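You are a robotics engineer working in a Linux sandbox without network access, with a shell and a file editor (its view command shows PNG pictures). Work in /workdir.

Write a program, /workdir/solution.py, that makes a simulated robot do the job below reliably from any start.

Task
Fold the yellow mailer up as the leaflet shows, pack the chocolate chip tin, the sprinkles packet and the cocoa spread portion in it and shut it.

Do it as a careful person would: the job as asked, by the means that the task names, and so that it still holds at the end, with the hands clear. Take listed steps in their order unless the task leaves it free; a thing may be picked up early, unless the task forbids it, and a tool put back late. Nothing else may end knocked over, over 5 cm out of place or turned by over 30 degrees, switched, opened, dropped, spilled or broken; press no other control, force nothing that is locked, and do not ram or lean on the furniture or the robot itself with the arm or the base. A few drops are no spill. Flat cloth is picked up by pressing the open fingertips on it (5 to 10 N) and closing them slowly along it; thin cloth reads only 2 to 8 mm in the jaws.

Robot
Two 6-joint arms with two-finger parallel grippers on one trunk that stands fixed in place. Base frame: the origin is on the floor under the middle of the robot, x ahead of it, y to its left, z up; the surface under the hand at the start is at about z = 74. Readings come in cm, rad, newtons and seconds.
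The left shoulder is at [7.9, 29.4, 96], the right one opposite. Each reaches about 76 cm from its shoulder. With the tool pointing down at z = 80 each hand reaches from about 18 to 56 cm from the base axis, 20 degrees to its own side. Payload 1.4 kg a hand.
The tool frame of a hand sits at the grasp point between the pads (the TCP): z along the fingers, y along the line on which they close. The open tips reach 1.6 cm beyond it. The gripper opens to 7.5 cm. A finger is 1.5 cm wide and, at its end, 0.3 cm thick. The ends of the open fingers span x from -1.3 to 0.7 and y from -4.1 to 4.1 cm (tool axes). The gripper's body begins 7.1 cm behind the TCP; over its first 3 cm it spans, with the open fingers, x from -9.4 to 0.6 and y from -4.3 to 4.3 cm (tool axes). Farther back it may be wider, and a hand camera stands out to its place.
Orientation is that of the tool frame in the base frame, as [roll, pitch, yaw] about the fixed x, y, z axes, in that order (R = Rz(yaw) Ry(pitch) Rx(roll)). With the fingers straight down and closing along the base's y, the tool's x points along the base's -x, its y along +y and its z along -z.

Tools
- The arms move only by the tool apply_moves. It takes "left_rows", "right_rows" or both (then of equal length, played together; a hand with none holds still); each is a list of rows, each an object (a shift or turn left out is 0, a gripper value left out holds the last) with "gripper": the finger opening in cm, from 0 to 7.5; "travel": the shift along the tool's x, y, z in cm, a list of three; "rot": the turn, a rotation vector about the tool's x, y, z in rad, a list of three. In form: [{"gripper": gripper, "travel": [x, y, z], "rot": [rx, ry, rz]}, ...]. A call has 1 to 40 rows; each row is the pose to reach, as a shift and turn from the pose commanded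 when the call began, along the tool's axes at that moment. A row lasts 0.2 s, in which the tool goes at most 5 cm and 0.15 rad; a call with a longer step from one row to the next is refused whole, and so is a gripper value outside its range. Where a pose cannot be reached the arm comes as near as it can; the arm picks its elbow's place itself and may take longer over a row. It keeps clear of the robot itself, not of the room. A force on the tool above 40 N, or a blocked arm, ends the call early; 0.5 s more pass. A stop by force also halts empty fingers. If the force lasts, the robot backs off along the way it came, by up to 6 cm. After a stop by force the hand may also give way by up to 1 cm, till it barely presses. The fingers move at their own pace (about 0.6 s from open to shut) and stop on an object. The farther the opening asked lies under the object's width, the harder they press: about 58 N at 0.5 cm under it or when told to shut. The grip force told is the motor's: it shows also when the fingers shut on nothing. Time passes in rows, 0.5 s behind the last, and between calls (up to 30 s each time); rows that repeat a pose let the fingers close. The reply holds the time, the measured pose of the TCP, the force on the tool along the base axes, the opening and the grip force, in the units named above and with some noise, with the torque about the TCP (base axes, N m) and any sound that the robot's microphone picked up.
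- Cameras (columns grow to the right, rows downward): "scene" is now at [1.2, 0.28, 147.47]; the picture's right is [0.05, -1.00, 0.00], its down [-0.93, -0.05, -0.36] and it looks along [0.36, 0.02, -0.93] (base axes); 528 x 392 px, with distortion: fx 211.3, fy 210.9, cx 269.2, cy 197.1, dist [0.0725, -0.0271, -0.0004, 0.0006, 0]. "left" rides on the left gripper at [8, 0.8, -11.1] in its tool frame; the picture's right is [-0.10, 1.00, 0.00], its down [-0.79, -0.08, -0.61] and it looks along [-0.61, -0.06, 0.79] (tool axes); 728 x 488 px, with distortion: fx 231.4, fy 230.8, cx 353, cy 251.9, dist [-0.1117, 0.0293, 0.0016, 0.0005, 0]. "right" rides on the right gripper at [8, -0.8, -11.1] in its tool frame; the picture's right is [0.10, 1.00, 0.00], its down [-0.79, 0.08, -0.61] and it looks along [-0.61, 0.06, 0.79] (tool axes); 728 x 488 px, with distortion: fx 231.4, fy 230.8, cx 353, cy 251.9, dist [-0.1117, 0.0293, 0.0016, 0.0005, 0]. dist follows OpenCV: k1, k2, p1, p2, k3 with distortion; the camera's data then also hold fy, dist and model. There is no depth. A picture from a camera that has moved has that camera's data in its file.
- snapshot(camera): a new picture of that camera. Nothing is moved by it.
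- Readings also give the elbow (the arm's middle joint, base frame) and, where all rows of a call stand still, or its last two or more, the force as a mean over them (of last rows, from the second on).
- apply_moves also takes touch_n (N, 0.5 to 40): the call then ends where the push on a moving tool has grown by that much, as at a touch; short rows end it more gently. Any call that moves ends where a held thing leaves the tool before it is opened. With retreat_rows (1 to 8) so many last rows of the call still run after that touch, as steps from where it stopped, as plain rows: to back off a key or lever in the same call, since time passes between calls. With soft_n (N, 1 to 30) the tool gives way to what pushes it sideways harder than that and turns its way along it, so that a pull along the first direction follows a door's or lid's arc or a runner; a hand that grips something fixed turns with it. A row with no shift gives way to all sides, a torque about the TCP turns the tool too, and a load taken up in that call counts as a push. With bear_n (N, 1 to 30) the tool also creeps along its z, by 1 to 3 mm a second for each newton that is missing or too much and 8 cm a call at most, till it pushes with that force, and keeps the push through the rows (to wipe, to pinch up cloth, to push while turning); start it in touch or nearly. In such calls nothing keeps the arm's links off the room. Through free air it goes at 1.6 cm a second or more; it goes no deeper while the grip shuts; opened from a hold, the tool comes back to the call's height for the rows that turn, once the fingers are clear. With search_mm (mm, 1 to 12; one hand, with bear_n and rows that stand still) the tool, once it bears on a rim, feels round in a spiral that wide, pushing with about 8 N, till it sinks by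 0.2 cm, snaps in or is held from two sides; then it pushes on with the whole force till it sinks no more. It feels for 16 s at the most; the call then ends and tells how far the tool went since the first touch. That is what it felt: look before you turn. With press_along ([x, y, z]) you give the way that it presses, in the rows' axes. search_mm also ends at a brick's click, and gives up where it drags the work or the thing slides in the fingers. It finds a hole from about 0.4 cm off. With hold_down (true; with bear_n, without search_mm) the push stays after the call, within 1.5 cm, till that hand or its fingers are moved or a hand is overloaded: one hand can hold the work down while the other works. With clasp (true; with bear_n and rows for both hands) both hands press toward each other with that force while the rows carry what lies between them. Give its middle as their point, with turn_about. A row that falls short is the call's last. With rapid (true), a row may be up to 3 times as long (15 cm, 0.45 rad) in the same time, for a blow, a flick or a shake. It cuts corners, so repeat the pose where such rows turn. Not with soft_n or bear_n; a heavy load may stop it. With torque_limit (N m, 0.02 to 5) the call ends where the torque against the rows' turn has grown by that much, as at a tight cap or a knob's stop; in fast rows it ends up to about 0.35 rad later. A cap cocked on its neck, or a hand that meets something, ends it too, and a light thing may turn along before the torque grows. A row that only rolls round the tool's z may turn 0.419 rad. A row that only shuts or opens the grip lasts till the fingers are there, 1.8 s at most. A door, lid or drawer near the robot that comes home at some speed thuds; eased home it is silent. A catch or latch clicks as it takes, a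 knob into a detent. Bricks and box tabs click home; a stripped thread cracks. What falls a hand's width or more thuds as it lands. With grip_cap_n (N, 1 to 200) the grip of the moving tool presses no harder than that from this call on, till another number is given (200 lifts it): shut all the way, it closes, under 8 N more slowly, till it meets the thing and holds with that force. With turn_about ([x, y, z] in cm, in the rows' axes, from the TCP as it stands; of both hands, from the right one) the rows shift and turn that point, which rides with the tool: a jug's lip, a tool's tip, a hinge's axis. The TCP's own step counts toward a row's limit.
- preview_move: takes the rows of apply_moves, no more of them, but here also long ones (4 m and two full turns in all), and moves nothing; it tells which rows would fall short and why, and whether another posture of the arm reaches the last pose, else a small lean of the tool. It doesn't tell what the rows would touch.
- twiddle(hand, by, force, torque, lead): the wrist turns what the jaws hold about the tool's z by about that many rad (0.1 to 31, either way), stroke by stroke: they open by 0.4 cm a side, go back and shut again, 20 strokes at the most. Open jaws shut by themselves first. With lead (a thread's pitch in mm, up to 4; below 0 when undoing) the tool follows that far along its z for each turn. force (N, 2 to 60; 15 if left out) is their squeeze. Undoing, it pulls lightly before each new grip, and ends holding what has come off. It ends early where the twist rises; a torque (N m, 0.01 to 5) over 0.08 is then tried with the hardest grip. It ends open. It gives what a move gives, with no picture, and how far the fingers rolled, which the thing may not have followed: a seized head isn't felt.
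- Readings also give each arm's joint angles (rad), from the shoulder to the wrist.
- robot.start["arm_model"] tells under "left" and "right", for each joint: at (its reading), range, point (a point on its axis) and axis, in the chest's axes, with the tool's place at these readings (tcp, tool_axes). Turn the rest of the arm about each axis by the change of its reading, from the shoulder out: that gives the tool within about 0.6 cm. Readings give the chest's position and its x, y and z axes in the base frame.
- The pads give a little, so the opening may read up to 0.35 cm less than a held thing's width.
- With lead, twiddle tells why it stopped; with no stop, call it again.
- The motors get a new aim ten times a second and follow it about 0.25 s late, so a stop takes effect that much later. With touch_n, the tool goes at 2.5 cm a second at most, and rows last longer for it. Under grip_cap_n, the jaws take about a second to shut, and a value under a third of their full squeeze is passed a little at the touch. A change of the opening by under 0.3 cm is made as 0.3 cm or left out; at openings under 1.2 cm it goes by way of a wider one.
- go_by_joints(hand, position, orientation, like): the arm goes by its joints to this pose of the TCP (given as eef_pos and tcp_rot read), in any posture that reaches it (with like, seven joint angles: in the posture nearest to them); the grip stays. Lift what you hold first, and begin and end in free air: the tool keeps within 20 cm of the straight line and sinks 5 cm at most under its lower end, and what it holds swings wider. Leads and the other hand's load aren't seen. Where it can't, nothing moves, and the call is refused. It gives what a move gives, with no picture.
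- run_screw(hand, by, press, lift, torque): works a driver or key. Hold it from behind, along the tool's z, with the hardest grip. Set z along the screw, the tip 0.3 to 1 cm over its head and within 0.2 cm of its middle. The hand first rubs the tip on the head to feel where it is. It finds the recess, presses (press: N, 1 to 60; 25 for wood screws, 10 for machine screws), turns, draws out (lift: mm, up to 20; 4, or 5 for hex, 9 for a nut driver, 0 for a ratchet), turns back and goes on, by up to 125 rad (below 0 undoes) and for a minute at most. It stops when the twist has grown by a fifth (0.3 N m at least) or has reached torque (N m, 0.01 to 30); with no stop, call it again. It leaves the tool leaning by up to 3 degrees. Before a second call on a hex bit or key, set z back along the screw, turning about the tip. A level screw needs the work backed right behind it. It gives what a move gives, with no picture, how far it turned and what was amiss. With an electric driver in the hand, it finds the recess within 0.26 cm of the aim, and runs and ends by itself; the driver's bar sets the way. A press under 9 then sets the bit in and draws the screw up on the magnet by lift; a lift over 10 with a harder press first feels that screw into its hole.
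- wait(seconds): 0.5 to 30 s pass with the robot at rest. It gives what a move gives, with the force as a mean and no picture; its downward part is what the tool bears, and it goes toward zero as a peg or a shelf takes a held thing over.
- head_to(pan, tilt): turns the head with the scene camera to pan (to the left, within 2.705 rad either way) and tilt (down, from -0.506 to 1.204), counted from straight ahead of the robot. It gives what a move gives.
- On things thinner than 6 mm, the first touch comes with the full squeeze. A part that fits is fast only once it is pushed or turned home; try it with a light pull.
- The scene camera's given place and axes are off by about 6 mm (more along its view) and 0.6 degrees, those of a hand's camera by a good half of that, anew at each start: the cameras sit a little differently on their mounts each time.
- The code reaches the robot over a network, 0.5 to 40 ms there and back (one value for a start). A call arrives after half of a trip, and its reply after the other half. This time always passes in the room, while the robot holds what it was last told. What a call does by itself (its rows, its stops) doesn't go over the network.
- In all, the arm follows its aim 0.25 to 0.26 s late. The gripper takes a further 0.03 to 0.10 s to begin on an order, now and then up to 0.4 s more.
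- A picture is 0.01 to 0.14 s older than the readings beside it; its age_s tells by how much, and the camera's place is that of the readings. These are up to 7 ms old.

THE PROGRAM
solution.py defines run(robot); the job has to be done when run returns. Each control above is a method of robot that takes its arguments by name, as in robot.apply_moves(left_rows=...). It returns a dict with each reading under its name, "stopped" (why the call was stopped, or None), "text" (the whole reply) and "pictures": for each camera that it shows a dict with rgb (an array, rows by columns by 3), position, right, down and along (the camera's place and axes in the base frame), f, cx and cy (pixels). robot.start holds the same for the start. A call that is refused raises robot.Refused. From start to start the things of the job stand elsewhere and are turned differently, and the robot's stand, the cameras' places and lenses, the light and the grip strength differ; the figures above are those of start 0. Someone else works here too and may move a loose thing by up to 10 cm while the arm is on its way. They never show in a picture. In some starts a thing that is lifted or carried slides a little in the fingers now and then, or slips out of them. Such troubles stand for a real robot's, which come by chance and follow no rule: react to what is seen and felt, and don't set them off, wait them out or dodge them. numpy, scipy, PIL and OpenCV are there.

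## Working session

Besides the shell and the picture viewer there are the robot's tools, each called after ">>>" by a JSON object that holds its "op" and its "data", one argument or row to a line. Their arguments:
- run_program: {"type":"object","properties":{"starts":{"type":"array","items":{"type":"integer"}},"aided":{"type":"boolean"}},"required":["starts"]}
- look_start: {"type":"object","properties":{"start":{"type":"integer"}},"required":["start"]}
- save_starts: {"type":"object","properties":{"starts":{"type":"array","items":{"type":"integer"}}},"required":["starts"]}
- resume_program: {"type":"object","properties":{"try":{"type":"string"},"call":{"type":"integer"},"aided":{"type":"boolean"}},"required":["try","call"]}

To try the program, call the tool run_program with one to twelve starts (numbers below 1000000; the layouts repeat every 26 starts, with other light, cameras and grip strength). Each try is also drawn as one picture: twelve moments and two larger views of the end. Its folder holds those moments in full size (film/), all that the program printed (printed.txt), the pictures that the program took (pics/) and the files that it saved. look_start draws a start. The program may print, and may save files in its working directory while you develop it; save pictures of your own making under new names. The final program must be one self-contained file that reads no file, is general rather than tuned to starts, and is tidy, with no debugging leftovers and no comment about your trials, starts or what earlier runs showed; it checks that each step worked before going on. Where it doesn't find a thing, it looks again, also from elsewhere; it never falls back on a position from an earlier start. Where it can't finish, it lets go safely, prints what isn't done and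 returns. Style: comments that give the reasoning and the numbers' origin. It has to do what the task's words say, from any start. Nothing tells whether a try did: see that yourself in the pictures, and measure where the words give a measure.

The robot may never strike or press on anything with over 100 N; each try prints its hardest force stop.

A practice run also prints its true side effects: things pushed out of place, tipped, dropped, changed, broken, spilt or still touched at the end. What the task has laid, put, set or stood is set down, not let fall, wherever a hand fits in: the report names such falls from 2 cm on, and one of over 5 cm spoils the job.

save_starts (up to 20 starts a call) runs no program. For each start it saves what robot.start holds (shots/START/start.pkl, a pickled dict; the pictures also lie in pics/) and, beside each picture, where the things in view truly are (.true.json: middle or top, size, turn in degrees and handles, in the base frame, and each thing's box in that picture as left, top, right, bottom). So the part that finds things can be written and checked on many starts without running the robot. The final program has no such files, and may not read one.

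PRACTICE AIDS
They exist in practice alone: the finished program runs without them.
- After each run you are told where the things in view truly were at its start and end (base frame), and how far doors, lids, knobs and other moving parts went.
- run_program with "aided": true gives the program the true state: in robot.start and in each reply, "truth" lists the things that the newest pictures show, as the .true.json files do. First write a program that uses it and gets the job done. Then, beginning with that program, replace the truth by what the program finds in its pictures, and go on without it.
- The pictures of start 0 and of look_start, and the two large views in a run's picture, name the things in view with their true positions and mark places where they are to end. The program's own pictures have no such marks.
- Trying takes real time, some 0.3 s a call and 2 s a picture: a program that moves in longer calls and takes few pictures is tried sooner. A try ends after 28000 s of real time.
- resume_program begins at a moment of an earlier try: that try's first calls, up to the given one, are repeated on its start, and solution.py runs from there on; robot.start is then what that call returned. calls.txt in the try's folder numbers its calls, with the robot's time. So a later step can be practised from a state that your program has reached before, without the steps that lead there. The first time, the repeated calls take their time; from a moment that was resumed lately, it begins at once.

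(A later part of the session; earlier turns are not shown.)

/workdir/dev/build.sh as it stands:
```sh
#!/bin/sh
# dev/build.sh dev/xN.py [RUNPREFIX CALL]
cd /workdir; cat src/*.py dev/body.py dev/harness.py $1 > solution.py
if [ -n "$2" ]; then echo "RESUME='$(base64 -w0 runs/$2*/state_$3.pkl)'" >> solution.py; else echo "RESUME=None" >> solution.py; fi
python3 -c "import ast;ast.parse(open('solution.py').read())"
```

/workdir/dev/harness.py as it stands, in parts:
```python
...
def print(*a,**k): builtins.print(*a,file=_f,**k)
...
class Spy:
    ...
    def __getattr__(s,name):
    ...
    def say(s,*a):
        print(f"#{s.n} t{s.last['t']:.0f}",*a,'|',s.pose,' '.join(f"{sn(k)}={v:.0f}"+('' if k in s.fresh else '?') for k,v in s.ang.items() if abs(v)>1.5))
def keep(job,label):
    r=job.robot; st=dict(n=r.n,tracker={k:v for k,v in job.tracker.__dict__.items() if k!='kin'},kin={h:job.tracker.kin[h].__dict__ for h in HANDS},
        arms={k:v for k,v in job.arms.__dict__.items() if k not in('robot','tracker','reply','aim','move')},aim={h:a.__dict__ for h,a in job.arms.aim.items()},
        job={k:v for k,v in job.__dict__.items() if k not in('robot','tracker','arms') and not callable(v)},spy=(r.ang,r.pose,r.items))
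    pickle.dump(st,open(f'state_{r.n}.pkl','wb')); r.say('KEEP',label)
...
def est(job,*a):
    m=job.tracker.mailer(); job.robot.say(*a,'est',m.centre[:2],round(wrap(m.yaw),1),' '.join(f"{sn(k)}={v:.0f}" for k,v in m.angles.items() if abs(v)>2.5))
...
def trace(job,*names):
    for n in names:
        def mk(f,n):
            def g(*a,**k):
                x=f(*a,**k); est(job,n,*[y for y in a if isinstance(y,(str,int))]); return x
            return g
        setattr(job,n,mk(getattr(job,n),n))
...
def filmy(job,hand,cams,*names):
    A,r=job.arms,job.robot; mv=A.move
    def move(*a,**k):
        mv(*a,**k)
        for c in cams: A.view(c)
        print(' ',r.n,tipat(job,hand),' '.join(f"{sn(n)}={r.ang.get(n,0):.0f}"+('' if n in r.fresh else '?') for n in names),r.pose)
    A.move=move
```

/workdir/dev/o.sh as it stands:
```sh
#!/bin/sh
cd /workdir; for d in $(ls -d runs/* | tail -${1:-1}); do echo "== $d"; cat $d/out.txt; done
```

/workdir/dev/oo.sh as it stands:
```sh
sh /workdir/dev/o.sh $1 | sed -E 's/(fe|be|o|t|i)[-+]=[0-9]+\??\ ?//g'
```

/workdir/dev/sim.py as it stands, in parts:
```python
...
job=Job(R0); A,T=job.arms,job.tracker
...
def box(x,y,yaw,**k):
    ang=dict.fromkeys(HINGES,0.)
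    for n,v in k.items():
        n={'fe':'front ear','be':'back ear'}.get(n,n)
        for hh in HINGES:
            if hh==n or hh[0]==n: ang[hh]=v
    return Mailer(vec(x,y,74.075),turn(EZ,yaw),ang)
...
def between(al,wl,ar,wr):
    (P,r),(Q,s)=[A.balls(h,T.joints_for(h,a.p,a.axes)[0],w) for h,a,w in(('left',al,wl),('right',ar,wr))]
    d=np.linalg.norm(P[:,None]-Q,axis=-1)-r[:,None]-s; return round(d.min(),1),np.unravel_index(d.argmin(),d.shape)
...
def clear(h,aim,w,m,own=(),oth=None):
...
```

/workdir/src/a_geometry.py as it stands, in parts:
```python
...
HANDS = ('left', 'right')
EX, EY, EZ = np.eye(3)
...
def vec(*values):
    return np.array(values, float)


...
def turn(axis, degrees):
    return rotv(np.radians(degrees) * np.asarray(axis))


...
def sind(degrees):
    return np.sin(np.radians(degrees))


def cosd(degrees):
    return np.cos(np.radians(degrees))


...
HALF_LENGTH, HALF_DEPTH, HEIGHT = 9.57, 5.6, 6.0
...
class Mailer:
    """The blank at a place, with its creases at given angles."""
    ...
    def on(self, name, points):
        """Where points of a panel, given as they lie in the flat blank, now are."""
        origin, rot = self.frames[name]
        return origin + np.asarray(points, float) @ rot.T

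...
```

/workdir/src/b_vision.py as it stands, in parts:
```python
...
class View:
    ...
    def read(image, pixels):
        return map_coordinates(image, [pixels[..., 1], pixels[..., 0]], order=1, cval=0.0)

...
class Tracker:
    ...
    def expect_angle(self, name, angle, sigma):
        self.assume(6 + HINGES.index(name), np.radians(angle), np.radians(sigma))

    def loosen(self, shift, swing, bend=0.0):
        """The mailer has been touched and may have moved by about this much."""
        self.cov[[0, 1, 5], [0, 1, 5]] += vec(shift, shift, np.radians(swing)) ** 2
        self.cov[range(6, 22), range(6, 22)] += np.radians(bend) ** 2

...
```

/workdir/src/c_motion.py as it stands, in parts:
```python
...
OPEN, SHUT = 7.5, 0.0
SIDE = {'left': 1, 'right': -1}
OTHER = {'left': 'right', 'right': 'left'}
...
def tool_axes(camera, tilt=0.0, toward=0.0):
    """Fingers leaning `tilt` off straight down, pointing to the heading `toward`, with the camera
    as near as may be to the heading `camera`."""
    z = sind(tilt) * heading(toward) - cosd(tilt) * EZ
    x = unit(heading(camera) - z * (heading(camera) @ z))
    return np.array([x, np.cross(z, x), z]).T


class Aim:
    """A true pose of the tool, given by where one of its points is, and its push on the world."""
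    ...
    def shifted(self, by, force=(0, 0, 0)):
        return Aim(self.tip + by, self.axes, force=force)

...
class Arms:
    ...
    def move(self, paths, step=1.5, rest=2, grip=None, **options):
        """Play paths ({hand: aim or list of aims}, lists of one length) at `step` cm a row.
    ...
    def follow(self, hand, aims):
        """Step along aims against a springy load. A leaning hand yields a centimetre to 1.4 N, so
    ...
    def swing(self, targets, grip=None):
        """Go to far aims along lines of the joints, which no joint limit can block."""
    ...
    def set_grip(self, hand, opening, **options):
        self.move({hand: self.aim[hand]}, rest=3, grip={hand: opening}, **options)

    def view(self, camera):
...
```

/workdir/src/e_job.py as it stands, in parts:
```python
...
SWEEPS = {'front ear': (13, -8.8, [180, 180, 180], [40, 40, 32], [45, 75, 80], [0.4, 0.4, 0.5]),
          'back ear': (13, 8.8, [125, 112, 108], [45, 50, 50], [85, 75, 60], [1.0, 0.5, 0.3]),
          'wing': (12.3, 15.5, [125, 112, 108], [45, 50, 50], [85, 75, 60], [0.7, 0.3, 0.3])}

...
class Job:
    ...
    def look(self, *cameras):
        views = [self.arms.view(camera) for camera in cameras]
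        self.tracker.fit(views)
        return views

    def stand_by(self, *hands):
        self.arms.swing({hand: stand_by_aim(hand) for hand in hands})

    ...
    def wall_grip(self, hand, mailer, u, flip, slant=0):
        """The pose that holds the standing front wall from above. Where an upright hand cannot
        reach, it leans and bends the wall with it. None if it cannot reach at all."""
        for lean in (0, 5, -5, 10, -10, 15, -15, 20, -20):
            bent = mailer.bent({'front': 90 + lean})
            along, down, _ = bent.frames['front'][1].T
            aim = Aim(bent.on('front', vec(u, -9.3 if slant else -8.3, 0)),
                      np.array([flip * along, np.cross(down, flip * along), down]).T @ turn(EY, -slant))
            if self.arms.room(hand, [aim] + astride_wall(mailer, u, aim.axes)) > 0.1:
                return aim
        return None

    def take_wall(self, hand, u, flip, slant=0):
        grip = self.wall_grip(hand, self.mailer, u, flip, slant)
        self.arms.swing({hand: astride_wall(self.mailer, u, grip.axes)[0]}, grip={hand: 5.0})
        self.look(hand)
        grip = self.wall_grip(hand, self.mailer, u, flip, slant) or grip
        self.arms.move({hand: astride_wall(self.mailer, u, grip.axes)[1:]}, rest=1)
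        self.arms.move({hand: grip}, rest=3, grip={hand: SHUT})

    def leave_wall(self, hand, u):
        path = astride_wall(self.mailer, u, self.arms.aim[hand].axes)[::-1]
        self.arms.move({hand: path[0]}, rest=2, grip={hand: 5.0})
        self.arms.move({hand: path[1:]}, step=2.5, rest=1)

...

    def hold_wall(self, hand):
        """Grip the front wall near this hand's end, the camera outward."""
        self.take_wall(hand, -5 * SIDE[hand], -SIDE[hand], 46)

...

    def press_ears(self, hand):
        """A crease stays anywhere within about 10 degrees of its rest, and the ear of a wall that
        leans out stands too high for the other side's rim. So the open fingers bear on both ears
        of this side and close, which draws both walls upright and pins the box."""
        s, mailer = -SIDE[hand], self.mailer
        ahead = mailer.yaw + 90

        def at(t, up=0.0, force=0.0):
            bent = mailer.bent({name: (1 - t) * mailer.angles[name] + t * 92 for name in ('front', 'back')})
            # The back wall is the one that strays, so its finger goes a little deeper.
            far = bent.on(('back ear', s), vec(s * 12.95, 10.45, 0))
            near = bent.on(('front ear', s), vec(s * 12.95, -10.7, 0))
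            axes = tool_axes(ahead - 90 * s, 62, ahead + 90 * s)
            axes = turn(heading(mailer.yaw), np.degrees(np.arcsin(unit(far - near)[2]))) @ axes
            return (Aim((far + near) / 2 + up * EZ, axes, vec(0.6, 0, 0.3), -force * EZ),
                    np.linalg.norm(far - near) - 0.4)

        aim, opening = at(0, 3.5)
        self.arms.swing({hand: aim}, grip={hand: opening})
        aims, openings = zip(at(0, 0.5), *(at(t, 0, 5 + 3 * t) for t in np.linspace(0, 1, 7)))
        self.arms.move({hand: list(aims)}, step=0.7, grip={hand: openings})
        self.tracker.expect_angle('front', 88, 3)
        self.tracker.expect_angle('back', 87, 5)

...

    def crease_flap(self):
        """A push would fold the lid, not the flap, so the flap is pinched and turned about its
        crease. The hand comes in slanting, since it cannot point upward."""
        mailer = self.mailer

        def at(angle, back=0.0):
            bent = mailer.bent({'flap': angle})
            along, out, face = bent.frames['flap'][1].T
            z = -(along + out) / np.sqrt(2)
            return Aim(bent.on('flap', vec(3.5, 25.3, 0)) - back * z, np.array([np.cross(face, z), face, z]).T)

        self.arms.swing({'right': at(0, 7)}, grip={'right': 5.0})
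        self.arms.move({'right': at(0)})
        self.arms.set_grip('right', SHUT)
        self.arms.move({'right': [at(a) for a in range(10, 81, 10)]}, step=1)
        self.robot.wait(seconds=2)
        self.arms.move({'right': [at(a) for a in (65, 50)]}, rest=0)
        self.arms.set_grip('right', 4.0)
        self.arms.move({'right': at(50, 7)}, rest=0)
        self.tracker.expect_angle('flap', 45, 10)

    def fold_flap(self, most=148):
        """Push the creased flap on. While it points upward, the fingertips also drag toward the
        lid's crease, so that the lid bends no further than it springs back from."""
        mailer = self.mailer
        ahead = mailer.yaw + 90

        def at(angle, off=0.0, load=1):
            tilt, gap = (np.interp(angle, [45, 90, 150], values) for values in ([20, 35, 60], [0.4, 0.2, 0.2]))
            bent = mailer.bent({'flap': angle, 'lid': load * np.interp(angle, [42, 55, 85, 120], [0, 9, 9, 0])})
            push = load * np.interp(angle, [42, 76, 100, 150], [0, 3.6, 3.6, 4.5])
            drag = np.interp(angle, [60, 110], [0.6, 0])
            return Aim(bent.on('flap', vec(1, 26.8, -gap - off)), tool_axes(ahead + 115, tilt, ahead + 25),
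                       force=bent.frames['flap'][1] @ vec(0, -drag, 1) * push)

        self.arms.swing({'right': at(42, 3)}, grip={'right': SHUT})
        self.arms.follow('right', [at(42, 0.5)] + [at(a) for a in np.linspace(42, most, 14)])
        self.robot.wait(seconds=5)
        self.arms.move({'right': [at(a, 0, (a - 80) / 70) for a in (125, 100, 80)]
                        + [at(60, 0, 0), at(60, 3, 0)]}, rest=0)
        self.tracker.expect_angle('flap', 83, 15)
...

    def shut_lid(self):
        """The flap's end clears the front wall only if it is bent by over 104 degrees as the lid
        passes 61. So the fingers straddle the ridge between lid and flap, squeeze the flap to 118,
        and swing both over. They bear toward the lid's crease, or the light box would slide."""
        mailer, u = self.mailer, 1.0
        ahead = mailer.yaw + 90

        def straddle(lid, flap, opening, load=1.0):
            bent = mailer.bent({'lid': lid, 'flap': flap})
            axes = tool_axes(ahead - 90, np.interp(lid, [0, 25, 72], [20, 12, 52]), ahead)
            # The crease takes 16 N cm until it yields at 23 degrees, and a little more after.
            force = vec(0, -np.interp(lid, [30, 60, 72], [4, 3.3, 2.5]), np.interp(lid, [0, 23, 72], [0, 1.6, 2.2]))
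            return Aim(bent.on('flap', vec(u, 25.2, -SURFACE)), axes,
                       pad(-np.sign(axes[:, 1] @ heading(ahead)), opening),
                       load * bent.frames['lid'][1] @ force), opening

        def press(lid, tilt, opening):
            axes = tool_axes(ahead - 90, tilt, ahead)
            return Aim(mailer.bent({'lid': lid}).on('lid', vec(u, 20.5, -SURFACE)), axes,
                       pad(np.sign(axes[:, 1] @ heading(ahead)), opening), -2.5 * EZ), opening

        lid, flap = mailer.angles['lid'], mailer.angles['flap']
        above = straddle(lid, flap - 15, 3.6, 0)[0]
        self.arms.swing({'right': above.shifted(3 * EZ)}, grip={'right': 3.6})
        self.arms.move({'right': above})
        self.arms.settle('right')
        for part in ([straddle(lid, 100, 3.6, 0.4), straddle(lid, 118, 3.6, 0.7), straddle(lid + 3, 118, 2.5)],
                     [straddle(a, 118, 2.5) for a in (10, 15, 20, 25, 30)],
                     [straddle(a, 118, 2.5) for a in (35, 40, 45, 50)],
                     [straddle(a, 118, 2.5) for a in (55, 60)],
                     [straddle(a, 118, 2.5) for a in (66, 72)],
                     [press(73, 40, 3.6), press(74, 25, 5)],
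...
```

```bash
cd /workdir && python3 - <<'E'
s=open('src/e_job.py').read()
i=s.index('    def hold_wall(');j=s.index('    def press_ears(')
s=s[:i]+'''    def hold_wall(self, hand, u=5, slant=36):
        """Grip the front wall on this hand's side of the middle, the camera outward."""
        self.take_wall(hand, -u * SIDE[hand], -SIDE[hand], slant)

    def sweep(self, hand, mailer, part, angle, out=0.0, off=0.0, push=0.0):
        """The shut fingertips on the outer face of an ear or a wing, whose creases stand upright."""
        s, ahead = -SIDE[hand], mailer.yaw + 90
        u, v, *table = SWEEPS[part]
        camera, tilt, toward, gap = (np.interp(angle, [0, 60, 150], values) for values in table)
        bent = mailer.bent({(part, s): angle})
        return Aim(bent.on((part, s), vec(s * (u + out), v, -gap - off)),
                   tool_axes(ahead + s * camera, tilt, ahead + s * toward),
                   force=push * bent.frames[part, s][1][:, 2])

    def fold_ear(self, hand, ear, most=150):
        name, mailer = (ear, -SIDE[hand]), self.mailer

        def at(angle, out=0.0, off=0.0):
            return self.sweep(hand, mailer, ear, angle, out, off)

        now = mailer.angles[name]
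        self.arms.swing({hand: at(now, 5, 1)}, grip={hand: SHUT})
        self.arms.move({hand: [at(now, 0, 1)] + [at(a) for a in np.linspace(now, most, 12)]}, step=1)
        self.robot.wait(seconds=3)
        self.arms.move({hand: [at(a) for a in (130, 110, 90, 70)] + [at(70, 0, 5)]}, rest=0)
        self.tracker.expect_angle(name, 0.55 * most, 10)

    def fold_wing(self, hand, most=165):
        """A wing takes 2.5 N, under which the lid leans over and the box yields in the other hand."""
        name, mailer = ('wing', -SIDE[hand]), self.mailer
        now = mailer.angles[name]

        def at(angle, out=0.0, off=0.0, load=0.0):
            give = np.interp(angle, [0, 20, 60, 100, 150], [0, 12, 10, 0, -4]) * load
            return self.sweep(hand, mailer.bent({'lid': mailer.angles['lid'] + give}), 'wing', angle,
                              out, off, 2.5 * load)

        self.arms.swing({hand: at(now, 5, 1.5)}, grip={hand: SHUT})
        self.arms.follow(hand, [at(now, 0, 1.5)] + [at(a, load=min(1, (a - now) / 25))
                                                    for a in np.linspace(now, most, 14)])
        self.robot.wait(seconds=3)
        self.arms.move({hand: [at(a, load=(a - 85) / 80) for a in (140, 115, 90)] + [at(70), at(70, 0, 5)]}, rest=0)
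        self.tracker.expect_angle(name, 90, 10)
        self.tracker.expect_angle('lid', 0, 4)
        self.tracker.loosen(0.4, 1.5)

    def inspect(self, hand):
        """Look at the box from over its front, where both wings show against the table."""
        mailer = self.mailer
        ahead = mailer.yaw + 90
        self.arms.swing({hand: Aim(mailer.at(0, -7, 17), tool_axes(ahead + 180, 15, ahead))}, grip={hand: OPEN})
        return self.look(hand)

'''+s[j:]
s=s.replace("'wing': (12.3, 15.5,","'wing': (12.6, 16,")
s=s.replace("vec(u, -9.3 if slant else -8.3, 0)","vec(u, -9.3 if slant > 40 else -8.3, 0)")
s=s.replace("np.interp(lid, [0, 25, 72], [20, 12, 52])","np.interp(lid, [0, 28, 72], [28, 15, 52])")
s=s.replace("above.shifted(3 * EZ)}","above.shifted(2 * EZ)}")
open('src/e_job.py','w').write(s)
E
cat > dev/x20.py <<'E'
def trial(job):
    A,T,r=job.arms,job.tracker,job.robot
    trace(job,'fold_wing','fold_flap','inspect')
    def wait(**k):
        x=r.__getattr__('wait')(**k); A.view('scene'); r.say('held'); return x
    r.wait=wait
    for h in HANDS:
        o=OTHER[h]; job.hold_wall(o,2)
        if h=='right': filmy(job,h,[h],'lid',('wing',1))
        job.fold_wing(h)
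        if h=='right': del A.move
        job.stand_by(h); job.leave_wall(o,-2*SIDE[o]); job.inspect(o); job.stand_by(o)
    keep(job,'wings')
    if min(r.ang['wing',1],r.ang['wing',-1])<86: return
    job.hold_wall('left',5,46)
    job.crease_flap(); T.expect_angle('lid',3,6); job.look('right'); est(job)
    job.fold_flap(); job.look('right'); est(job)
    job.stand_by('right'); job.leave_wall('left',-5); job.stand_by('left')
    m=job.mailer; A.swing({'left':Aim(m.at(-22,-3,15),tool_axes(m.yaw+180,45,m.yaw))},grip={'left':OPEN})
    T.loosen(.3,1); job.look('scene','left','right'); est(job); keep(job,'flap')
    if r.ang['flap']<70: return
    filmy(job,'right',['left'],'lid','flap',('wing',1),('wing',-1))
    job.shut_lid(); del A.move; r.wait(seconds=5); job.stand_by('right'); job.look('scene','left'); est(job); keep(job,'shut')
E
sh dev/build.sh dev/x20.py 055 196
```

```text
(no output)
```

>>> {"op": "resume_program", "data": {
  "try": "runs/055_start6",
  "call": 196,
  "aided": true
}}

```text
start 6: the program ran to its end; ended at 645 s after 118 calls; force stops 0; side effects: none; picture: runs/062_start6/film.png
truly, at the start (base frame, cm): yellow mailer middle [46.2, 19.1, 74.1], turned -93.0 degrees; chocolate chip tin middle [41.1, -17.7, 75.1], turned -37.0 degrees; yellow mailer inside top [46.6, 19.1, 74.2], turned -93.0 degrees; sprinkles packet middle [53.4, -8.6, 75.0], turned 103.0 degrees; cocoa spread portion middle [54.7, 49.7, 74.9], turned 1.0 degrees; yellow mailer right front ear middle [37.1, 7.8, 74.1], turned to -0.0 degrees (shut 90.0, open 0.0); yellow mailer left front ear middle [38.5, 31.4, 74.1], turned to -0.0 degrees (shut 90.0, open 0.0); yellow mailer right inner wall middle [45.1, 0.1, 74.1], turned to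 0.0 degrees (shut 90.0, open 0.0); yellow mailer right wall top middle [45.3, 3.3, 74.1], turned to 0.0 degrees (shut 90.0, open 0.0); yellow mailer front wall middle [37.7, 19.6, 74.1], turned to 0.0 degrees (shut 90.0, open 0.0); yellow mailer right outer wall middle [45.5, 6.5, 74.1], turned to -0.0 degrees (shut 90.0, open 0.0); yellow mailer left outer wall middle [47.0, 31.7, 74.1], turned to -0.0 degrees (shut 90.0, open 0.0); yellow mailer left wall top middle [47.1, 34.9, 74.1], turned to 0.0 degrees (shut 90.0, open 0.0); yellow mailer left inner wall middle [47.3, 38.1, 74.1], turned to 0.0 degrees (shut 90.0, open 0.0); yellow mailer left back ear middle [55.3, 30.4, 74.1], turned to 0.0 degrees (shut 90.0, open 0.0); yellow mailer right back ear middle [54.0, 6.8, 74.1], turned to 0.0 degrees (shut 90.0, open 0.0)
truly, at the end (base frame, cm): yellow mailer middle [42.3, 2.9, 74.1], turned -97.0 degrees; chocolate chip tin middle [38.0, -24.7, 75.1], turned -66.0 degrees; yellow mailer inside top [42.7, 2.8, 74.2], turned -97.0 degrees; sprinkles packet middle [48.1, -27.7, 75.0], turned -169.0 degrees; cocoa spread portion middle [54.7, 49.7, 74.9], turned 1.0 degrees; yellow mailer left lid wing middle [45.6, 11.3, 85.2], turned to 90.2 degrees (shut 90.0, open 0.0); yellow mailer left wall top middle [43.3, 12.2, 80.1], turned to 84.3 degrees (shut 90.0, open 0.0); yellow mailer left outer wall middle [43.4, 12.4, 77.1], turned to 89.6 degrees (shut 90.0, open 0.0); yellow mailer left inner wall middle [43.3, 11.9, 77.2], turned to 95.0 degrees (shut 90.0, open 0.0); yellow mailer tuck flap middle [43.8, 2.7, 92.7], turned to 39.1 degrees (shut 90.0, open 0.0); yellow mailer lid middle [46.8, 2.4, 85.5], turned to 9.4 degrees (shut 90.0, open 0.0);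 yellow mailer front wall middle [36.7, 3.5, 77.1], turned to 90.2 degrees (shut 90.0, open 0.0); yellow mailer back wall middle [47.8, 2.2, 77.1], turned to 90.8 degrees (shut 90.0, open 0.0); yellow mailer right lid wing middle [43.6, -5.9, 85.3], turned to 94.4 degrees (shut 90.0, open 0.0); yellow mailer right wall top middle [41.2, -6.4, 80.1], turned to 93.3 degrees (shut 90.0, open 0.0); yellow mailer right inner wall middle [41.2, -6.2, 77.1], turned to 86.7 degrees (shut 90.0, open 0.0)
truly, parts that move: yellow mailer right front ear turns from 90 (shut) to 0 (open) degrees: -0 at the start, -0 to 89.5 on the way, 89.5 at the end; yellow mailer left front ear turns from 90 (shut) to 0 (open) degrees: -0 at the start, -0 to 89.5 on the way, 89.5 at the end; yellow mailer right inner wall turns from 90 (shut) to 0 (open) degrees: 0 at the start, 0 to 86.9 on the way, 86.7 at the end; yellow mailer right wall top turns from 90 (shut) to 0 (open) degrees: 0 at the start, 0 to 93.5 on the way, 93.3 at the end; yellow mailer front wall turns from 90 (shut) to 0 (open) degrees: 0 at the start, 0 to 91.3 on the way, 90.2 at the end; yellow mailer right outer wall turns from 90 (shut) to 0 (open) degrees: -0 at the start, -0 to 89.6 on the way, 89.6 at the end; yellow mailer left outer wall turns from 90 (shut) to 0 (open) degrees: -0 at the start, -0 to 89.6 on the way, 89.6 at the end; yellow mailer left wall top turns from 90 (shut) to 0 (open) degrees: 0 at the start, 0 to 84.4 on the way, 84.3 at the end
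```

```bash
cd /workdir && sh dev/oo.sh
```

```text
== runs/062_start6
#218 t494 held | ([42.4, 2.8, 74.1], -93.0, 0) front=90 back=91? w-=157 lid=-5 w+=4?
#219 t497 fold_wing left est [42.74  2.77] -92.6 front=88 back=91 w-=90 | ([42.4, 2.9, 74.1], -93.0, 0) front=90 back=89 w-=90 lid=-5? w+=4?
#224 t508 inspect right est [42.39  2.87] -92.7 front=88 back=91 w-=90 | ([42.4, 2.9, 74.1], -93.0, 0) front=90 back=89? w-=90 w+=4
  231 r uvz [17.56  7.87 10.36] err [-0.01  0.06  0.06] F [-3  0  1] w 0.0 lid=-1? w+=4 ([42.1, 2.8, 74.1], -93.0, 0)
  233 r uvz [12.65  7.73 10.21] err [-0.18 -0.02 -0.09] F [ 2  0 -1] w 0.0 lid=-1? w+=4 ([42.1, 2.8, 74.1], -93.0, 0)
  235 r uvz [12.67  6.38 10.3 ] err [-0.03 -0.06 -0.07] F [ 4 -1 -1] w 0.0 lid=-1? w+=4 ([42.1, 2.8, 74.1], -93.0, 0)
  237 r uvz [12.61  4.74 10.2 ] err [-0.42  0.05 -0.19] F [ 3  0 -1] w 0.0 lid=-1? w+=13 ([42.1, 2.8, 74.1], -93.0, 0)
  239 r uvz [12.24  3.32 10.22] err [-0.33  0.23  0.07] F [ 3 -1  0] w 0.0 lid=-1? w+=31 ([42.0, 2.8, 74.2], -94.0, 1)
  241 r uvz [11.79  2.56 10.21] err [-0.29  0.28  0.17] F [ 4 -2 -1] w 0.0 lid=-1? w+=43 ([42.0, 2.8, 74.2], -94.0, 1)
  243 r uvz [11.34  2.22 10.15] err [0.03 0.11 0.17] F [ 4 -1 -2] w 0.0 lid=-1? w+=52 ([42.0, 2.8, 74.2], -94.0, 1)
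  245 r uvz [10.76  1.9  10.04] err [ 0.16 -0.04  0.05] F [ 1 -1  0] w 0.0 lid=-1? w+=62 ([42.0, 2.8, 74.2], -94.0, 1)
  247 r uvz [ 9.9   1.91 10.39] err [0.3  0.03 0.22] F [ 4 -3 -1] w 0.0 lid=-1? w+=75 ([42.0, 2.8, 74.2], -94.0, 1)
  249 r uvz [ 9.06  1.83 10.49] err [0.16 0.04 0.11] F [ 2 -2 -1] w 0.0 lid=-1? w+=90 ([42.0, 2.8, 74.1], -93.0, 0)
  251 r uvz [ 8.16  2.05 10.65] err [0.14 0.1  0.08] F [ 1 -1  0] w 0.0 lid=-0 w+=105 ([42.1, 2.8, 74.1], -93.0, 0)
  253 r uvz [ 7.56  2.47 10.56] err [ 0.27 -0.13 -0.06] F [ 0 -1 -1] w 0.0 lid=-1 w+=115 ([42.1, 2.8, 74.1], -93.0, 0)
  255 r uvz [ 6.84  2.91 10.69] err [ 0.24 -0.18  0.04] F [-1 -1  0] w 0.0 lid=-2 w+=126 ([42.1, 2.8, 74.1], -93.0, 0)
  257 r uvz [ 6.1   3.76 10.58] err [ 0.49 -0.12 -0.07] F [-2 -2  1] w 0.0 lid=-4 w+=139 ([42.2, 2.8, 74.1], -93.0, 0)
  259 r uvz [ 5.76  4.18 10.16] err [ 0.17 -0.29 -0.44] F [-3 -2  1] w 0.0 lid=-4 w+=148 ([42.4, 2.8, 74.1], -93.0, 0)
  261 r uvz [ 5.43  5.02 10.15] err [ 0.24 -0.33 -0.36] F [-4 -2  0] w 0.0 lid=-4 w+=165 ([42.4, 2.8, 74.1], -93.0, 0)
#263 t548 held | ([42.4, 2.8, 74.1], -93.0, 0) front=90 back=88 w-=90? lid=-4 w+=165
  265 r uvz [15.06  3.91 10.44] err [-0.03 -0.01 -0.03] F [-2  1  0] w 0.0 lid=-4? w+=94 ([42.3, 2.8, 74.1], -93.0, 0)
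#265 t551 fold_wing right est [42.29  2.65] -93.1 front=88 back=91 w+=90 w-=90 | ([42.3, 2.8, 74.1], -93.0, 0) front=90 back=89 w-=90? lid=-4? w+=94
#270 t562 inspect left est [42.27  2.59] -93.5 front=88 back=91 w+=90 w-=92 | ([42.3, 2.8, 74.1], -93.0, 0) front=90 back=89? w-=90 w+=94
#271 t566 KEEP wings | ([42.3, 2.8, 74.1], -93.0, 0) front=90? back=89? w-=90 w+=94
#281 t591 held | ([42.3, 2.8, 74.1], -93.0, 0) front=90 back=89 w-=90 lid=2 w+=94 flap=76
#285 t596 est [42.42  2.53] -93.4 front=89 back=90 flap=45 w+=91 w-=91 | ([42.3, 2.7, 74.1], -93.0, 0) front=90 back=89 w-=90 w+=94 flap=41
#304 t625 held | ([42.2, 2.8, 74.1], -93.0, 0) front=91 back=90 w-=90 lid=19 w+=94 flap=59
#305 t628 fold_flap est [42.42  2.53] -93.4 front=89 back=90 flap=83 w+=91 w-=91 | ([42.1, 2.7, 74.1], -94.0, 0) front=90 back=91 w-=90 lid=12 w+=94 flap=40
#306 t628 est [42.4   2.51] -93.5 front=89 back=90 lid=14 flap=85 w+=92 w-=91 | ([42.1, 2.7, 74.1], -94.0, 0) front=90 back=91 w-=90 lid=12 w+=94 flap=40
#314 t645 est [42.42  2.59] -96.2 front=89 back=90 lid=13 flap=82 w+=91 w-=91 | ([42.3, 2.9, 74.1], -97.0, 0) front=90 back=91 w-=90 lid=9 w+=94 flap=39
#314 t645 KEEP flap | ([42.3, 2.9, 74.1], -97.0, 0) front=90 back=91 w-=90 lid=9 w+=94 flap=39
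#314 t645 end | ([42.3, 2.9, 74.1], -97.0, 0) front=90 back=91 w-=90 lid=9 w+=94 flap=39
```

```bash
cd /workdir; cat > dev/t24.py <<'E'
exec(open('dev/sim.py').read())
base=dict(front=90,back=90,fe=90,be=90,outer=90,rim=90,inner=90,wing=90)
for x,y in((42,2),(45,-2),(41,-3)):
  m0=box(x,y,-90,**base); H=job.wall_grip('left',m0,-5,-1,46); piv=m0.at(0,5.6)
  for sig in(30,45):
    out=[]
    for f,b in((0,0),(30,0),(70,10),(100,20),(110,20),(120,20),(120,28),(130,30)):
        R=turn(m0.axes[:,0],-b); m=Mailer(piv+R@(m0.centre-piv),R@m0.axes,{**m0.angles,'flap':f})
        h=Aim(piv+R@(H.tip-piv),R@H.axes)
        U,V,N=m.frames['flap'][1].T; z=-sind(sig)*U-cosd(sig)*V; a=Aim(m.on('flap',vec(3.5,25.3,0)),np.array([np.cross(N,z),N,z]).T)
        c=clear('right',a,0,m,own=('flap',)); cl=clear('left',h,0,m,own=('front',))
        out.append(f"{c[0]:.2f}/{c[1][0]}{c[1][1][0][0]}/{cl[0]:.1f}/{cl[1][0]}/{between(h,0,a,0)[0]}")
    print(x,y,sig,' '.join(out))
E
python3 dev/t24.py
```

```text
42 2 30 0.31/2.6l/0.8/0.8/11.3 1.04/2.6l/0.8/0.8/9.7 0.81/2.6l/0.7/0.8/4.6 0.33/2.5l/0.7/0.8/3.8 0.00/2.1f/0.7/0.8/3.8 -0.27/-0.3f/0.7/0.8/3.9 -0.03/-0.3f/0.5/0.8/3.9 -0.22/-1.7f/0.4/0.8/4.2
42 2 45 0.62/2.5l/0.8/0.8/11.3 0.99/2.5l/0.8/0.8/10.2 0.73/2.5l/0.7/0.8/7.5 0.25/1.5w/0.7/0.8/6.9 -0.04/1.0w/0.7/0.8/6.9 -0.27/-0.4f/0.7/0.8/6.9 -0.05/-0.4f/0.5/0.8/6.9 -0.22/-1.6i/0.4/0.8/7.1
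45 -2 30 0.12/2.6l/0.8/0.8/11.3 0.94/2.6l/0.8/0.8/9.7 0.77/2.6l/0.8/0.8/4.6 0.32/2.5l/0.7/0.8/3.8 0.00/2.1f/0.7/0.8/3.8 -0.27/-0.3f/0.7/0.8/3.9 -0.02/-0.3f/0.4/0.8/3.9 -0.21/-1.7f/0.3/0.8/4.2
45 -2 45 0.46/2.5l/0.8/0.8/11.3 0.89/2.5l/0.8/0.8/10.2 0.72/2.5l/0.8/0.8/7.5 0.27/1.5w/0.7/0.8/6.9 -0.01/1.0w/0.7/0.8/6.9 -0.25/-0.4f/0.7/0.8/6.9 -0.03/-0.4f/0.4/0.8/6.9 -0.19/-1.6i/0.3/0.8/7.1
41 -3 30 0.37/2.6l/0.9/0.8/11.0 0.96/2.6l/0.9/0.8/9.5 0.65/2.6l/0.8/0.8/4.6 0.22/2.5l/0.7/0.8/3.8 -0.13/2.1f/0.7/0.8/3.8 -0.41/-0.3f/0.7/0.8/3.9 -0.16/-0.3f/0.6/0.8/3.9 -0.36/-1.7f/0.6/0.8/4.2
41 -3 45 0.59/2.5l/0.9/0.8/11.3 0.91/2.5l/0.9/0.8/10.2 0.59/2.5l/0.8/0.8/7.5 0.16/1.5w/0.7/0.8/6.9 -0.15/1.0w/0.7/0.8/6.9 -0.40/-0.4f/0.7/0.8/6.9 -0.17/-0.4f/0.6/0.8/6.9 -0.34/-1.6i/0.6/0.8/7.1
```

```bash
cd /workdir && python3 - <<'E'
s=open('src/e_job.py').read()
i=s.index('    def crease_flap(');j=s.index('    def shut_lid(')
s=s[:i]+'''    def crease_flap(self):
        """A push would fold the lid, not the flap, so the flap is pinched and turned about its
        crease. The hand cannot point upward, so the other one tips the box back meanwhile."""
        mailer, hold = self.mailer, self.arms.aim['left']
        pivot = mailer.at(0, HALF_DEPTH)

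        def at(angle, back=0.0):
            tip = turn(mailer.axes[:, 0], -np.interp(angle, [56, 106], [0, 26]))
            bent = Mailer(pivot + tip @ (mailer.centre - pivot), tip @ mailer.axes, {**mailer.angles, 'flap': angle})
            along, out, face = bent.frames['flap'][1].T
            z = -(along + out) / np.sqrt(2)
            return (Aim(pivot + tip @ (hold.tip - pivot), tip @ hold.axes),
                    Aim(bent.on('flap', vec(3.5, 25.3, 0)) - back * z, np.array([np.cross(face, z), face, z]).T))

        def turn_flap(*angles):
            self.arms.move(dict(zip(HANDS, map(list, zip(*map(at, angles))))), step=1)

        now = mailer.angles['flap']
        self.arms.swing({'right': at(now, 7)[1]}, grip={'right': 5.0})
        self.arms.move({'right': at(now)[1]})
        self.arms.set_grip('right', SHUT)
        turn_flap(*np.linspace(now, 106, 12))
        self.robot.wait(seconds=3)
        turn_flap(96, 86, 76, 66, 56)
        self.arms.set_grip('right', 4.0)
        self.arms.move({'right': at(56, 7)[1]}, rest=0)
        self.tracker.expect_angle('flap', 58, 10)
        self.tracker.expect_angle('lid', 2, 5)
        self.tracker.loosen(0.4, 1)

    def fold_flap(self, most=140):
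        """Push the creased flap on. While it points upward, the fingertips also drag toward the
        lid's crease, so that the lid bends no further than it springs back from."""
        mailer = self.mailer
        ahead, now = mailer.yaw + 90, mailer.angles['flap']

        def at(angle, off=0.0, load=1.0):
            tilt, gap = (np.interp(angle, [45, 90, 150], values) for values in ([20, 35, 60], [0.4, 0.2, 0.2]))
            give = load * np.interp(angle, [now, now + 15, 90, 120], [0, 6, 6, 0])
            bent = mailer.bent({'flap': angle, 'lid': mailer.angles['lid'] + give})
            push = load * np.interp(angle, [now, 100, 150], [0, 3.4, 4.2])
            drag = np.interp(angle, [60, 110], [0.6, 0])
            return Aim(bent.on('flap', vec(1, 26.8, -gap - off)), tool_axes(ahead + 115, tilt, ahead + 25),
                       force=bent.frames['flap'][1] @ vec(0, -drag, 1) * push)

        self.arms.swing({'right': at(now, 3)}, grip={'right': SHUT})
        self.arms.follow('right', [at(now, 0.8)] + [at(a) for a in np.linspace(now, most, 11)])
        self.robot.wait(seconds=3)
        self.arms.move({'right': [at(a, 0, (a - 80) / 70) for a in (120, 100, 80)]
                        + [at(60, 0, 0), at(60, 3, 0)]}, rest=0)
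        self.tracker.expect_angle('flap', 80, 15)
        self.tracker.expect_angle('lid', 2, 5)

'''+s[j:]
open('src/e_job.py','w').write(s)
E
cat > dev/x20.py <<'E'
def trial(job):
    A,T,r=job.arms,job.tracker,job.robot
    trace(job,'fold_wing','fold_flap','inspect')
    def wait(**k):
        x=r.__getattr__('wait')(**k); A.view('scene'); r.say('held'); return x
    r.wait=wait
    job.hold_wall('left',5,46)
    job.crease_flap(); job.look('right'); est(job); keep(job,'creased')
    filmy(job,'right',['right'],'lid','flap'); job.fold_flap(); del A.move; job.look('right'); est(job)
    job.stand_by('right'); job.leave_wall('left',-5); job.stand_by('left')
    m=job.mailer; A.move({'left':Aim(m.at(-28,-3,18),tool_axes(m.yaw+180,45,m.yaw))},step=3,grip={'left':OPEN}); A.move({'left':Aim(m.at(-22,-3,15),tool_axes(m.yaw+180,45,m.yaw))})
    T.loosen(.3,1); job.look('scene','left','right'); est(job); keep(job,'flap')
    if r.ang['flap']<70: return
    filmy(job,'right',['left'],'lid','flap',('wing',1),('wing',-1))
    job.shut_lid(); del A.move; r.wait(seconds=5); job.stand_by('right'); job.look('scene','left'); est(job); keep(job,'shut')
E
sh dev/build.sh dev/x20.py 062 271
```

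```text
(no output)
```

>>> {"op": "resume_program", "data": {
  "try": "runs/062_start6",
  "call": 271,
  "aided": true
}}

```text
start 6: the program ran to its end; ended at 686 s after 90 calls; force stops 0; side effects: none; picture: runs/063_start6/film.png
truly, at the start (base frame, cm): yellow mailer middle [46.2, 19.1, 74.1], turned -93.0 degrees; chocolate chip tin middle [41.1, -17.7, 75.1], turned -37.0 degrees; yellow mailer inside top [46.6, 19.1, 74.2], turned -93.0 degrees; sprinkles packet middle [53.4, -8.6, 75.0], turned 103.0 degrees; cocoa spread portion middle [54.7, 49.7, 74.9], turned 1.0 degrees; yellow mailer right front ear middle [37.1, 7.8, 74.1], turned to -0.0 degrees (shut 90.0, open 0.0); yellow mailer left front ear middle [38.5, 31.4, 74.1], turned to -0.0 degrees (shut 90.0, open 0.0); yellow mailer right inner wall middle [45.1, 0.1, 74.1], turned to 0.0 degrees (shut 90.0, open 0.0); yellow mailer right wall top middle [45.3, 3.3, 74.1], turned to 0.0 degrees (shut 90.0, open 0.0); yellow mailer front wall middle [37.7, 19.6, 74.1], turned to 0.0 degrees (shut 90.0, open 0.0); yellow mailer right outer wall middle [45.5, 6.5, 74.1], turned to -0.0 degrees (shut 90.0, open 0.0); yellow mailer left outer wall middle [47.0, 31.7, 74.1], turned to -0.0 degrees (shut 90.0, open 0.0); yellow mailer left wall top middle [47.1, 34.9, 74.1], turned to 0.0 degrees (shut 90.0, open 0.0); yellow mailer left inner wall middle [47.3, 38.1, 74.1], turned to 0.0 degrees (shut 90.0, open 0.0); yellow mailer left back ear middle [55.3, 30.4, 74.1], turned to 0.0 degrees (shut 90.0, open 0.0); yellow mailer right back ear middle [54.0, 6.8, 74.1], turned to 0.0 degrees (shut 90.0, open 0.0)
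truly, at the end (base frame, cm): yellow mailer middle [46.5, 1.8, 74.1], turned -86.0 degrees; chocolate chip tin middle [38.0, -24.7, 75.1], turned -66.0 degrees; yellow mailer inside top [46.9, 1.8, 74.2], turned -86.0 degrees; sprinkles packet middle [48.1, -27.7, 75.0], turned -169.0 degrees; cocoa spread portion middle [54.7, 49.7, 74.9], turned 1.0 degrees; yellow mailer left lid wing middle [46.7, 10.6, 84.0], turned to 90.2 degrees (shut 90.0, open 0.0); yellow mailer left wall top middle [45.8, 11.2, 80.1], turned to 84.4 degrees (shut 90.0, open 0.0); yellow mailer left outer wall middle [45.8, 11.4, 77.1], turned to 89.6 degrees (shut 90.0, open 0.0); yellow mailer left inner wall middle [45.8, 10.9, 77.2], turned to 94.9 degrees (shut 90.0, open 0.0); yellow mailer tuck flap middle [44.2, 1.6, 88.8], turned to 80.9 degrees (shut 90.0, open 0.0); yellow mailer lid middle [49.4, 2.0, 84.9], turned to 27.2 degrees (shut 90.0, open 0.0); yellow mailer front wall middle [40.9, 1.4, 77.1], turned to 89.5 degrees (shut 90.0, open 0.0); yellow mailer back wall middle [52.0, 2.2, 77.1], turned to 91.2 degrees (shut 90.0, open 0.0); yellow mailer right lid wing middle [47.9, -6.7, 84.0], turned to 94.3 degrees (shut 90.0, open 0.0); yellow mailer right wall top middle [47.2, -7.5, 80.1], turned to 93.2 degrees (shut 90.0, open 0.0); yellow mailer right inner wall middle [47.2, -7.3, 77.1], turned to 86.6 degrees (shut 90.0, open 0.0)
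truly, parts that move: yellow mailer right front ear turns from 90 (shut) to 0 (open) degrees: -0 at the start, -0 to 89.5 on the way, 89.5 at the end; yellow mailer left front ear turns from 90 (shut) to 0 (open) degrees: -0 at the start, -0 to -0 on the way, -0 at the end; yellow mailer right inner wall turns from 90 (shut) to 0 (open) degrees: 0 at the start, 0 to 86.9 on the way, 86.6 at the end; yellow mailer right wall top turns from 90 (shut) to 0 (open) degrees: 0 at the start, 0 to 93.5 on the way, 93.2 at the end; yellow mailer front wall turns from 90 (shut) to 0 (open) degrees: 0 at the start, 0 to 91.3 on the way, 89.5 at the end; yellow mailer right outer wall turns from 90 (shut) to 0 (open) degrees: -0 at the start, -0 to 89.6 on the way, 89.6 at the end; yellow mailer left outer wall turns from 90 (shut) to 0 (open) degrees: -0 at the start, -0 to 89.6 on the way, 89.6 at the end; yellow mailer left wall top turns from 90 (shut) to 0 (open) degrees: 0 at the start, 0 to 84.4 on the way, 84.4 at the end
```

```bash
cd /workdir && sh dev/oo.sh
```

```text
== runs/063_start6
   moved 279 ['crease_flap', 'turn_flap', 'move'] ([43.2, 2.7, 76.5], -93.0, 25)
#281 t593 held | ([43.2, 2.7, 76.5], -93.0, 25) front=90 back=89 w-=90 w+=94 flap=102
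   moved 282 ['crease_flap', 'turn_flap', 'move'] ([42.2, 2.8, 74.3], -93.0, 0)
#285 t599 est [42.3   2.54] -93.4 front=89 back=90 flap=53 w+=92 w-=91 | ([42.1, 2.8, 74.3], -93.0, 0) front=90 back=89 w-=90 w+=94 flap=54
#285 t599 KEEP creased | ([42.1, 2.8, 74.3], -93.0, 0) front=90 back=89 w-=90 w+=94 flap=54
  288 r uvz [ 1.19  4.62 21.96] err [ 0.02 -0.19 -0.27] F [-3 -2 -1] w 0.0 lid=-1 flap=54 ([42.1, 2.8, 74.3], -93.0, 0)
  290 r uvz [ 1.15  3.33 20.55] err [ 0.09 -0.16  0.06] F [2 1 1] w 0.0 lid=-1 flap=54 ([42.1, 2.8, 74.3], -93.0, 0)
  292 r uvz [ 0.99  2.51 19.82] err [-0.23  0.02 -0.04] F [4 2 2] w 0.0 lid=-1 flap=54 ([42.1, 2.8, 74.3], -93.0, 0)
  294 r uvz [ 1.08  1.6  19.04] err [ 0.08 -0.09 -0.07] F [2 2 1] w 0.0 lid=3 flap=59 ([42.1, 2.8, 74.3], -93.0, 0)
  296 r uvz [ 1.11  0.79 18.18] err [ 0.1  -0.12 -0.12] F [2 1 1] w 0.0 lid=6 flap=66 ([42.1, 2.8, 74.2], -93.0, 0)
  298 r uvz [ 1.18  0.56 17.43] err [ 0.03 -0.18 -0.2 ] F [2 1 1] w 0.0 lid=6 flap=76 ([42.1, 2.8, 74.2], -93.0, 0)
  300 r uvz [ 1.05  0.43 16.84] err [-0.04 -0.05 -0.11] F [2 2 2] w 0.0 lid=7 flap=86 ([42.1, 2.8, 74.2], -93.0, 0)
  302 r uvz [ 1.07  0.63 16.35] err [-0.12 -0.06 -0.08] F [1 1 1] w 0.0 lid=6 flap=95 ([42.1, 2.8, 74.2], -93.0, 0)
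  304 r uvz [ 1.08  1.13 15.88] err [-0.05 -0.08 -0.05] F [1 2 2] w 0.0 lid=5 flap=107 ([42.1, 2.8, 74.2], -93.0, 0)
  306 r uvz [ 1.25  1.88 15.57] err [ 0.21 -0.27  0.12] F [1 1 2] w 0.0 lid=2 flap=114 ([42.1, 2.8, 74.2], -93.0, 0)
  308 r uvz [ 1.16  2.3  14.84] err [ 0.17 -0.17 -0.1 ] F [0 0 2] w 0.0 lid=2 flap=128 ([42.1, 2.8, 74.2], -93.0, 0)
  310 r uvz [ 1.02  2.77 14.4 ] err [ 0.31 -0.04 -0.01] F [0 0 4] w 0.0 lid=0 flap=135 ([42.2, 2.8, 74.2], -93.0, 0)
  312 r uvz [ 1.02  3.39 14.31] err [ 0.5  -0.05  0.39] F [0 0 2] w 0.0 lid=-2 flap=139 ([42.2, 2.8, 74.2], -93.0, 0)
#314 t624 held | ([42.2, 2.8, 74.2], -93.0, 0) front=90 back=89 w-=90 lid=-2 w+=94 flap=139
  316 r uvz [ 1.16  3.89 21.79] err [-0.09 -0.15 -0.23] F [-5 -3 -1] w 0.0 lid=0 flap=81 ([42.2, 2.8, 74.2], -93.0, 0)
#316 t626 fold_flap est [42.3   2.54] -93.4 front=89 back=90 flap=80 w+=92 w-=91 | ([42.2, 2.8, 74.2], -93.0, 0) front=90 back=89 w-=90 w+=94 flap=81
#317 t626 est [42.35  2.61] -93.4 front=89 back=90 flap=79 w+=95 w-=91 | ([42.2, 2.8, 74.2], -93.0, 0) front=90 back=89 w-=90 w+=94 flap=81
#326 t647 est [42.22  2.57] -93.3 front=89 back=90 flap=80 w+=95 w-=91 | ([42.2, 2.8, 74.1], -93.0, 0) front=90 back=89 w-=90 w+=94 flap=81
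#326 t647 KEEP flap | ([42.2, 2.8, 74.1], -93.0, 0) front=90 back=89 w-=90 w+=94 flap=81
  328 r uvz [ 0.75  4.77 20.93] err [ 0.04  0.24 -0.06] F [-6 -5 -2] w 3.6 lid=0 flap=81 w+=94 w-=90 ([42.2, 2.8, 74.1], -93.0, 0)
  330 r uvz [ 0.94  4.57 18.75] err [-0.17  0.07 -0.24] F [4 2 1] w 3.6 lid=0 flap=81 w+=94 w-=90 ([42.2, 2.8, 74.1], -93.0, 0)
  332 r uvz [ 1.25  4.73 18.72] err [-0.03 -0.25 -0.27] F [-1 -1 -1] w 3.6 lid=0 flap=81 w+=94 w-=90 ([42.2, 2.8, 74.1], -93.0, 0)
  334 r uvz [ 0.78  4.72 19.12] err [-0.01  0.22  0.13] F [-1 -2 -1] w 3.6 lid=0 flap=81 w+=94 w-=90 ([42.2, 2.8, 74.1], -93.0, 0)
  336 r uvz [ 1.04  4.9  19.1 ] err [ 0.15 -0.05  0.11] F [4 5 1] w 3.6 lid=0 flap=81 w+=94 w-=90 ([42.2, 2.8, 74.1], -93.0, 0)
  338 r uvz [ 0.86  4.65 19.13] err [-0.08  0.15  0.14] F [2 3 1] w 3.6 lid=0 flap=81 w+=94 w-=90 ([42.2, 2.8, 74.1], -93.0, 0)
  340 r uvz [ 0.9   3.66 16.34] err [-0.11  0.11  0.13] F [2 3 4] w 2.54 lid=4 flap=116 w+=94 w-=90 ([42.2, 2.8, 74.1], -93.0, 0)
  342 r uvz [ 0.87  0.49 15.73] err [0.72 0.09 2.1 ] F [ 0  2 10] w 2.54 lid=20 flap=93 w+=94 w-=90 ([42.2, 2.8, 74.1], -93.0, 0)
   moved 343 ['shut_lid', 'move', 'move'] ([45.7, 2.2, 74.1], -91.0, 0)
  344 r uvz [ 1.14 -2.59 10.29] err [-0.16 -0.13 -0.85] F [2 2 1] w 2.54 lid=54 flap=82 w+=94 w-=90 ([45.7, 2.2, 74.1], -91.0, 0)
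  346 r uvz [ 1.19 -3.35  8.84] err [-0.18 -0.18 -0.8 ] F [2 1 0] w 2.54 lid=49 flap=91 w+=94 w-=90 ([45.7, 2.2, 74.1], -91.0, 0)
  348 r uvz [ 1.2  -4.01  6.71] err [-0.31 -0.19 -1.01] F [0 0 0] w 2.54 lid=28 flap=81 w+=94 w-=90 ([45.7, 2.2, 74.1], -91.0, 0)
  350 r uvz [ 1.21 -5.9   6.58] err [-0.67 -0.17 -0.84] F [-2 -2  0] w 5.02 lid=28 flap=81 w+=94 w-=90 ([45.7, 2.2, 74.1], -91.0, 0)
  352 r uvz [ 1.25 -6.24  4.66] err [-0.51 -0.22 -0.72] F [-1  1  1] w 5.02 lid=28 flap=81 w+=94 w-=90? ([45.7, 2.2, 74.1], -91.0, 0)
  354 r uvz [ 1.57 -6.88  3.34] err [-1.17 -0.5  -2.04] F [0 0 0] w 5.02 lid=28 flap=81 w+=94 w-=90? ([45.7, 2.2, 74.1], -91.0, 0)
  356 r uvz [ 0.84 -5.96 11.28] err [-0.2   0.17 -0.09] F [ 1  2 -1] w 5.02 lid=28 flap=81 w+=94 w-=90 ([45.7, 2.2, 74.1], -91.0, 0)
#358 t681 held | ([45.7, 2.2, 74.1], -91.0, 0) front=90 back=90? w-=90 lid=28 w+=94 flap=81
   moved 359 ['stand_by', 'swing', 'move'] ([46.5, 1.8, 74.1], -86.0, 0)
#361 t686 est [42.22  2.57] -93.3 front=89 back=90 lid=86 flap=90 w+=95 w-=91 | ([46.5, 1.8, 74.1], -86.0, 0) front=90 back=91 w-=90 lid=27 w+=94 flap=81
#361 t686 KEEP shut | ([46.5, 1.8, 74.1], -86.0, 0) front=90 back=91 w-=90 lid=27 w+=94 flap=81
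#361 t686 end | ([46.5, 1.8, 74.1], -86.0, 0) front=90 back=91 w-=90 lid=27 w+=94 flap=81
```

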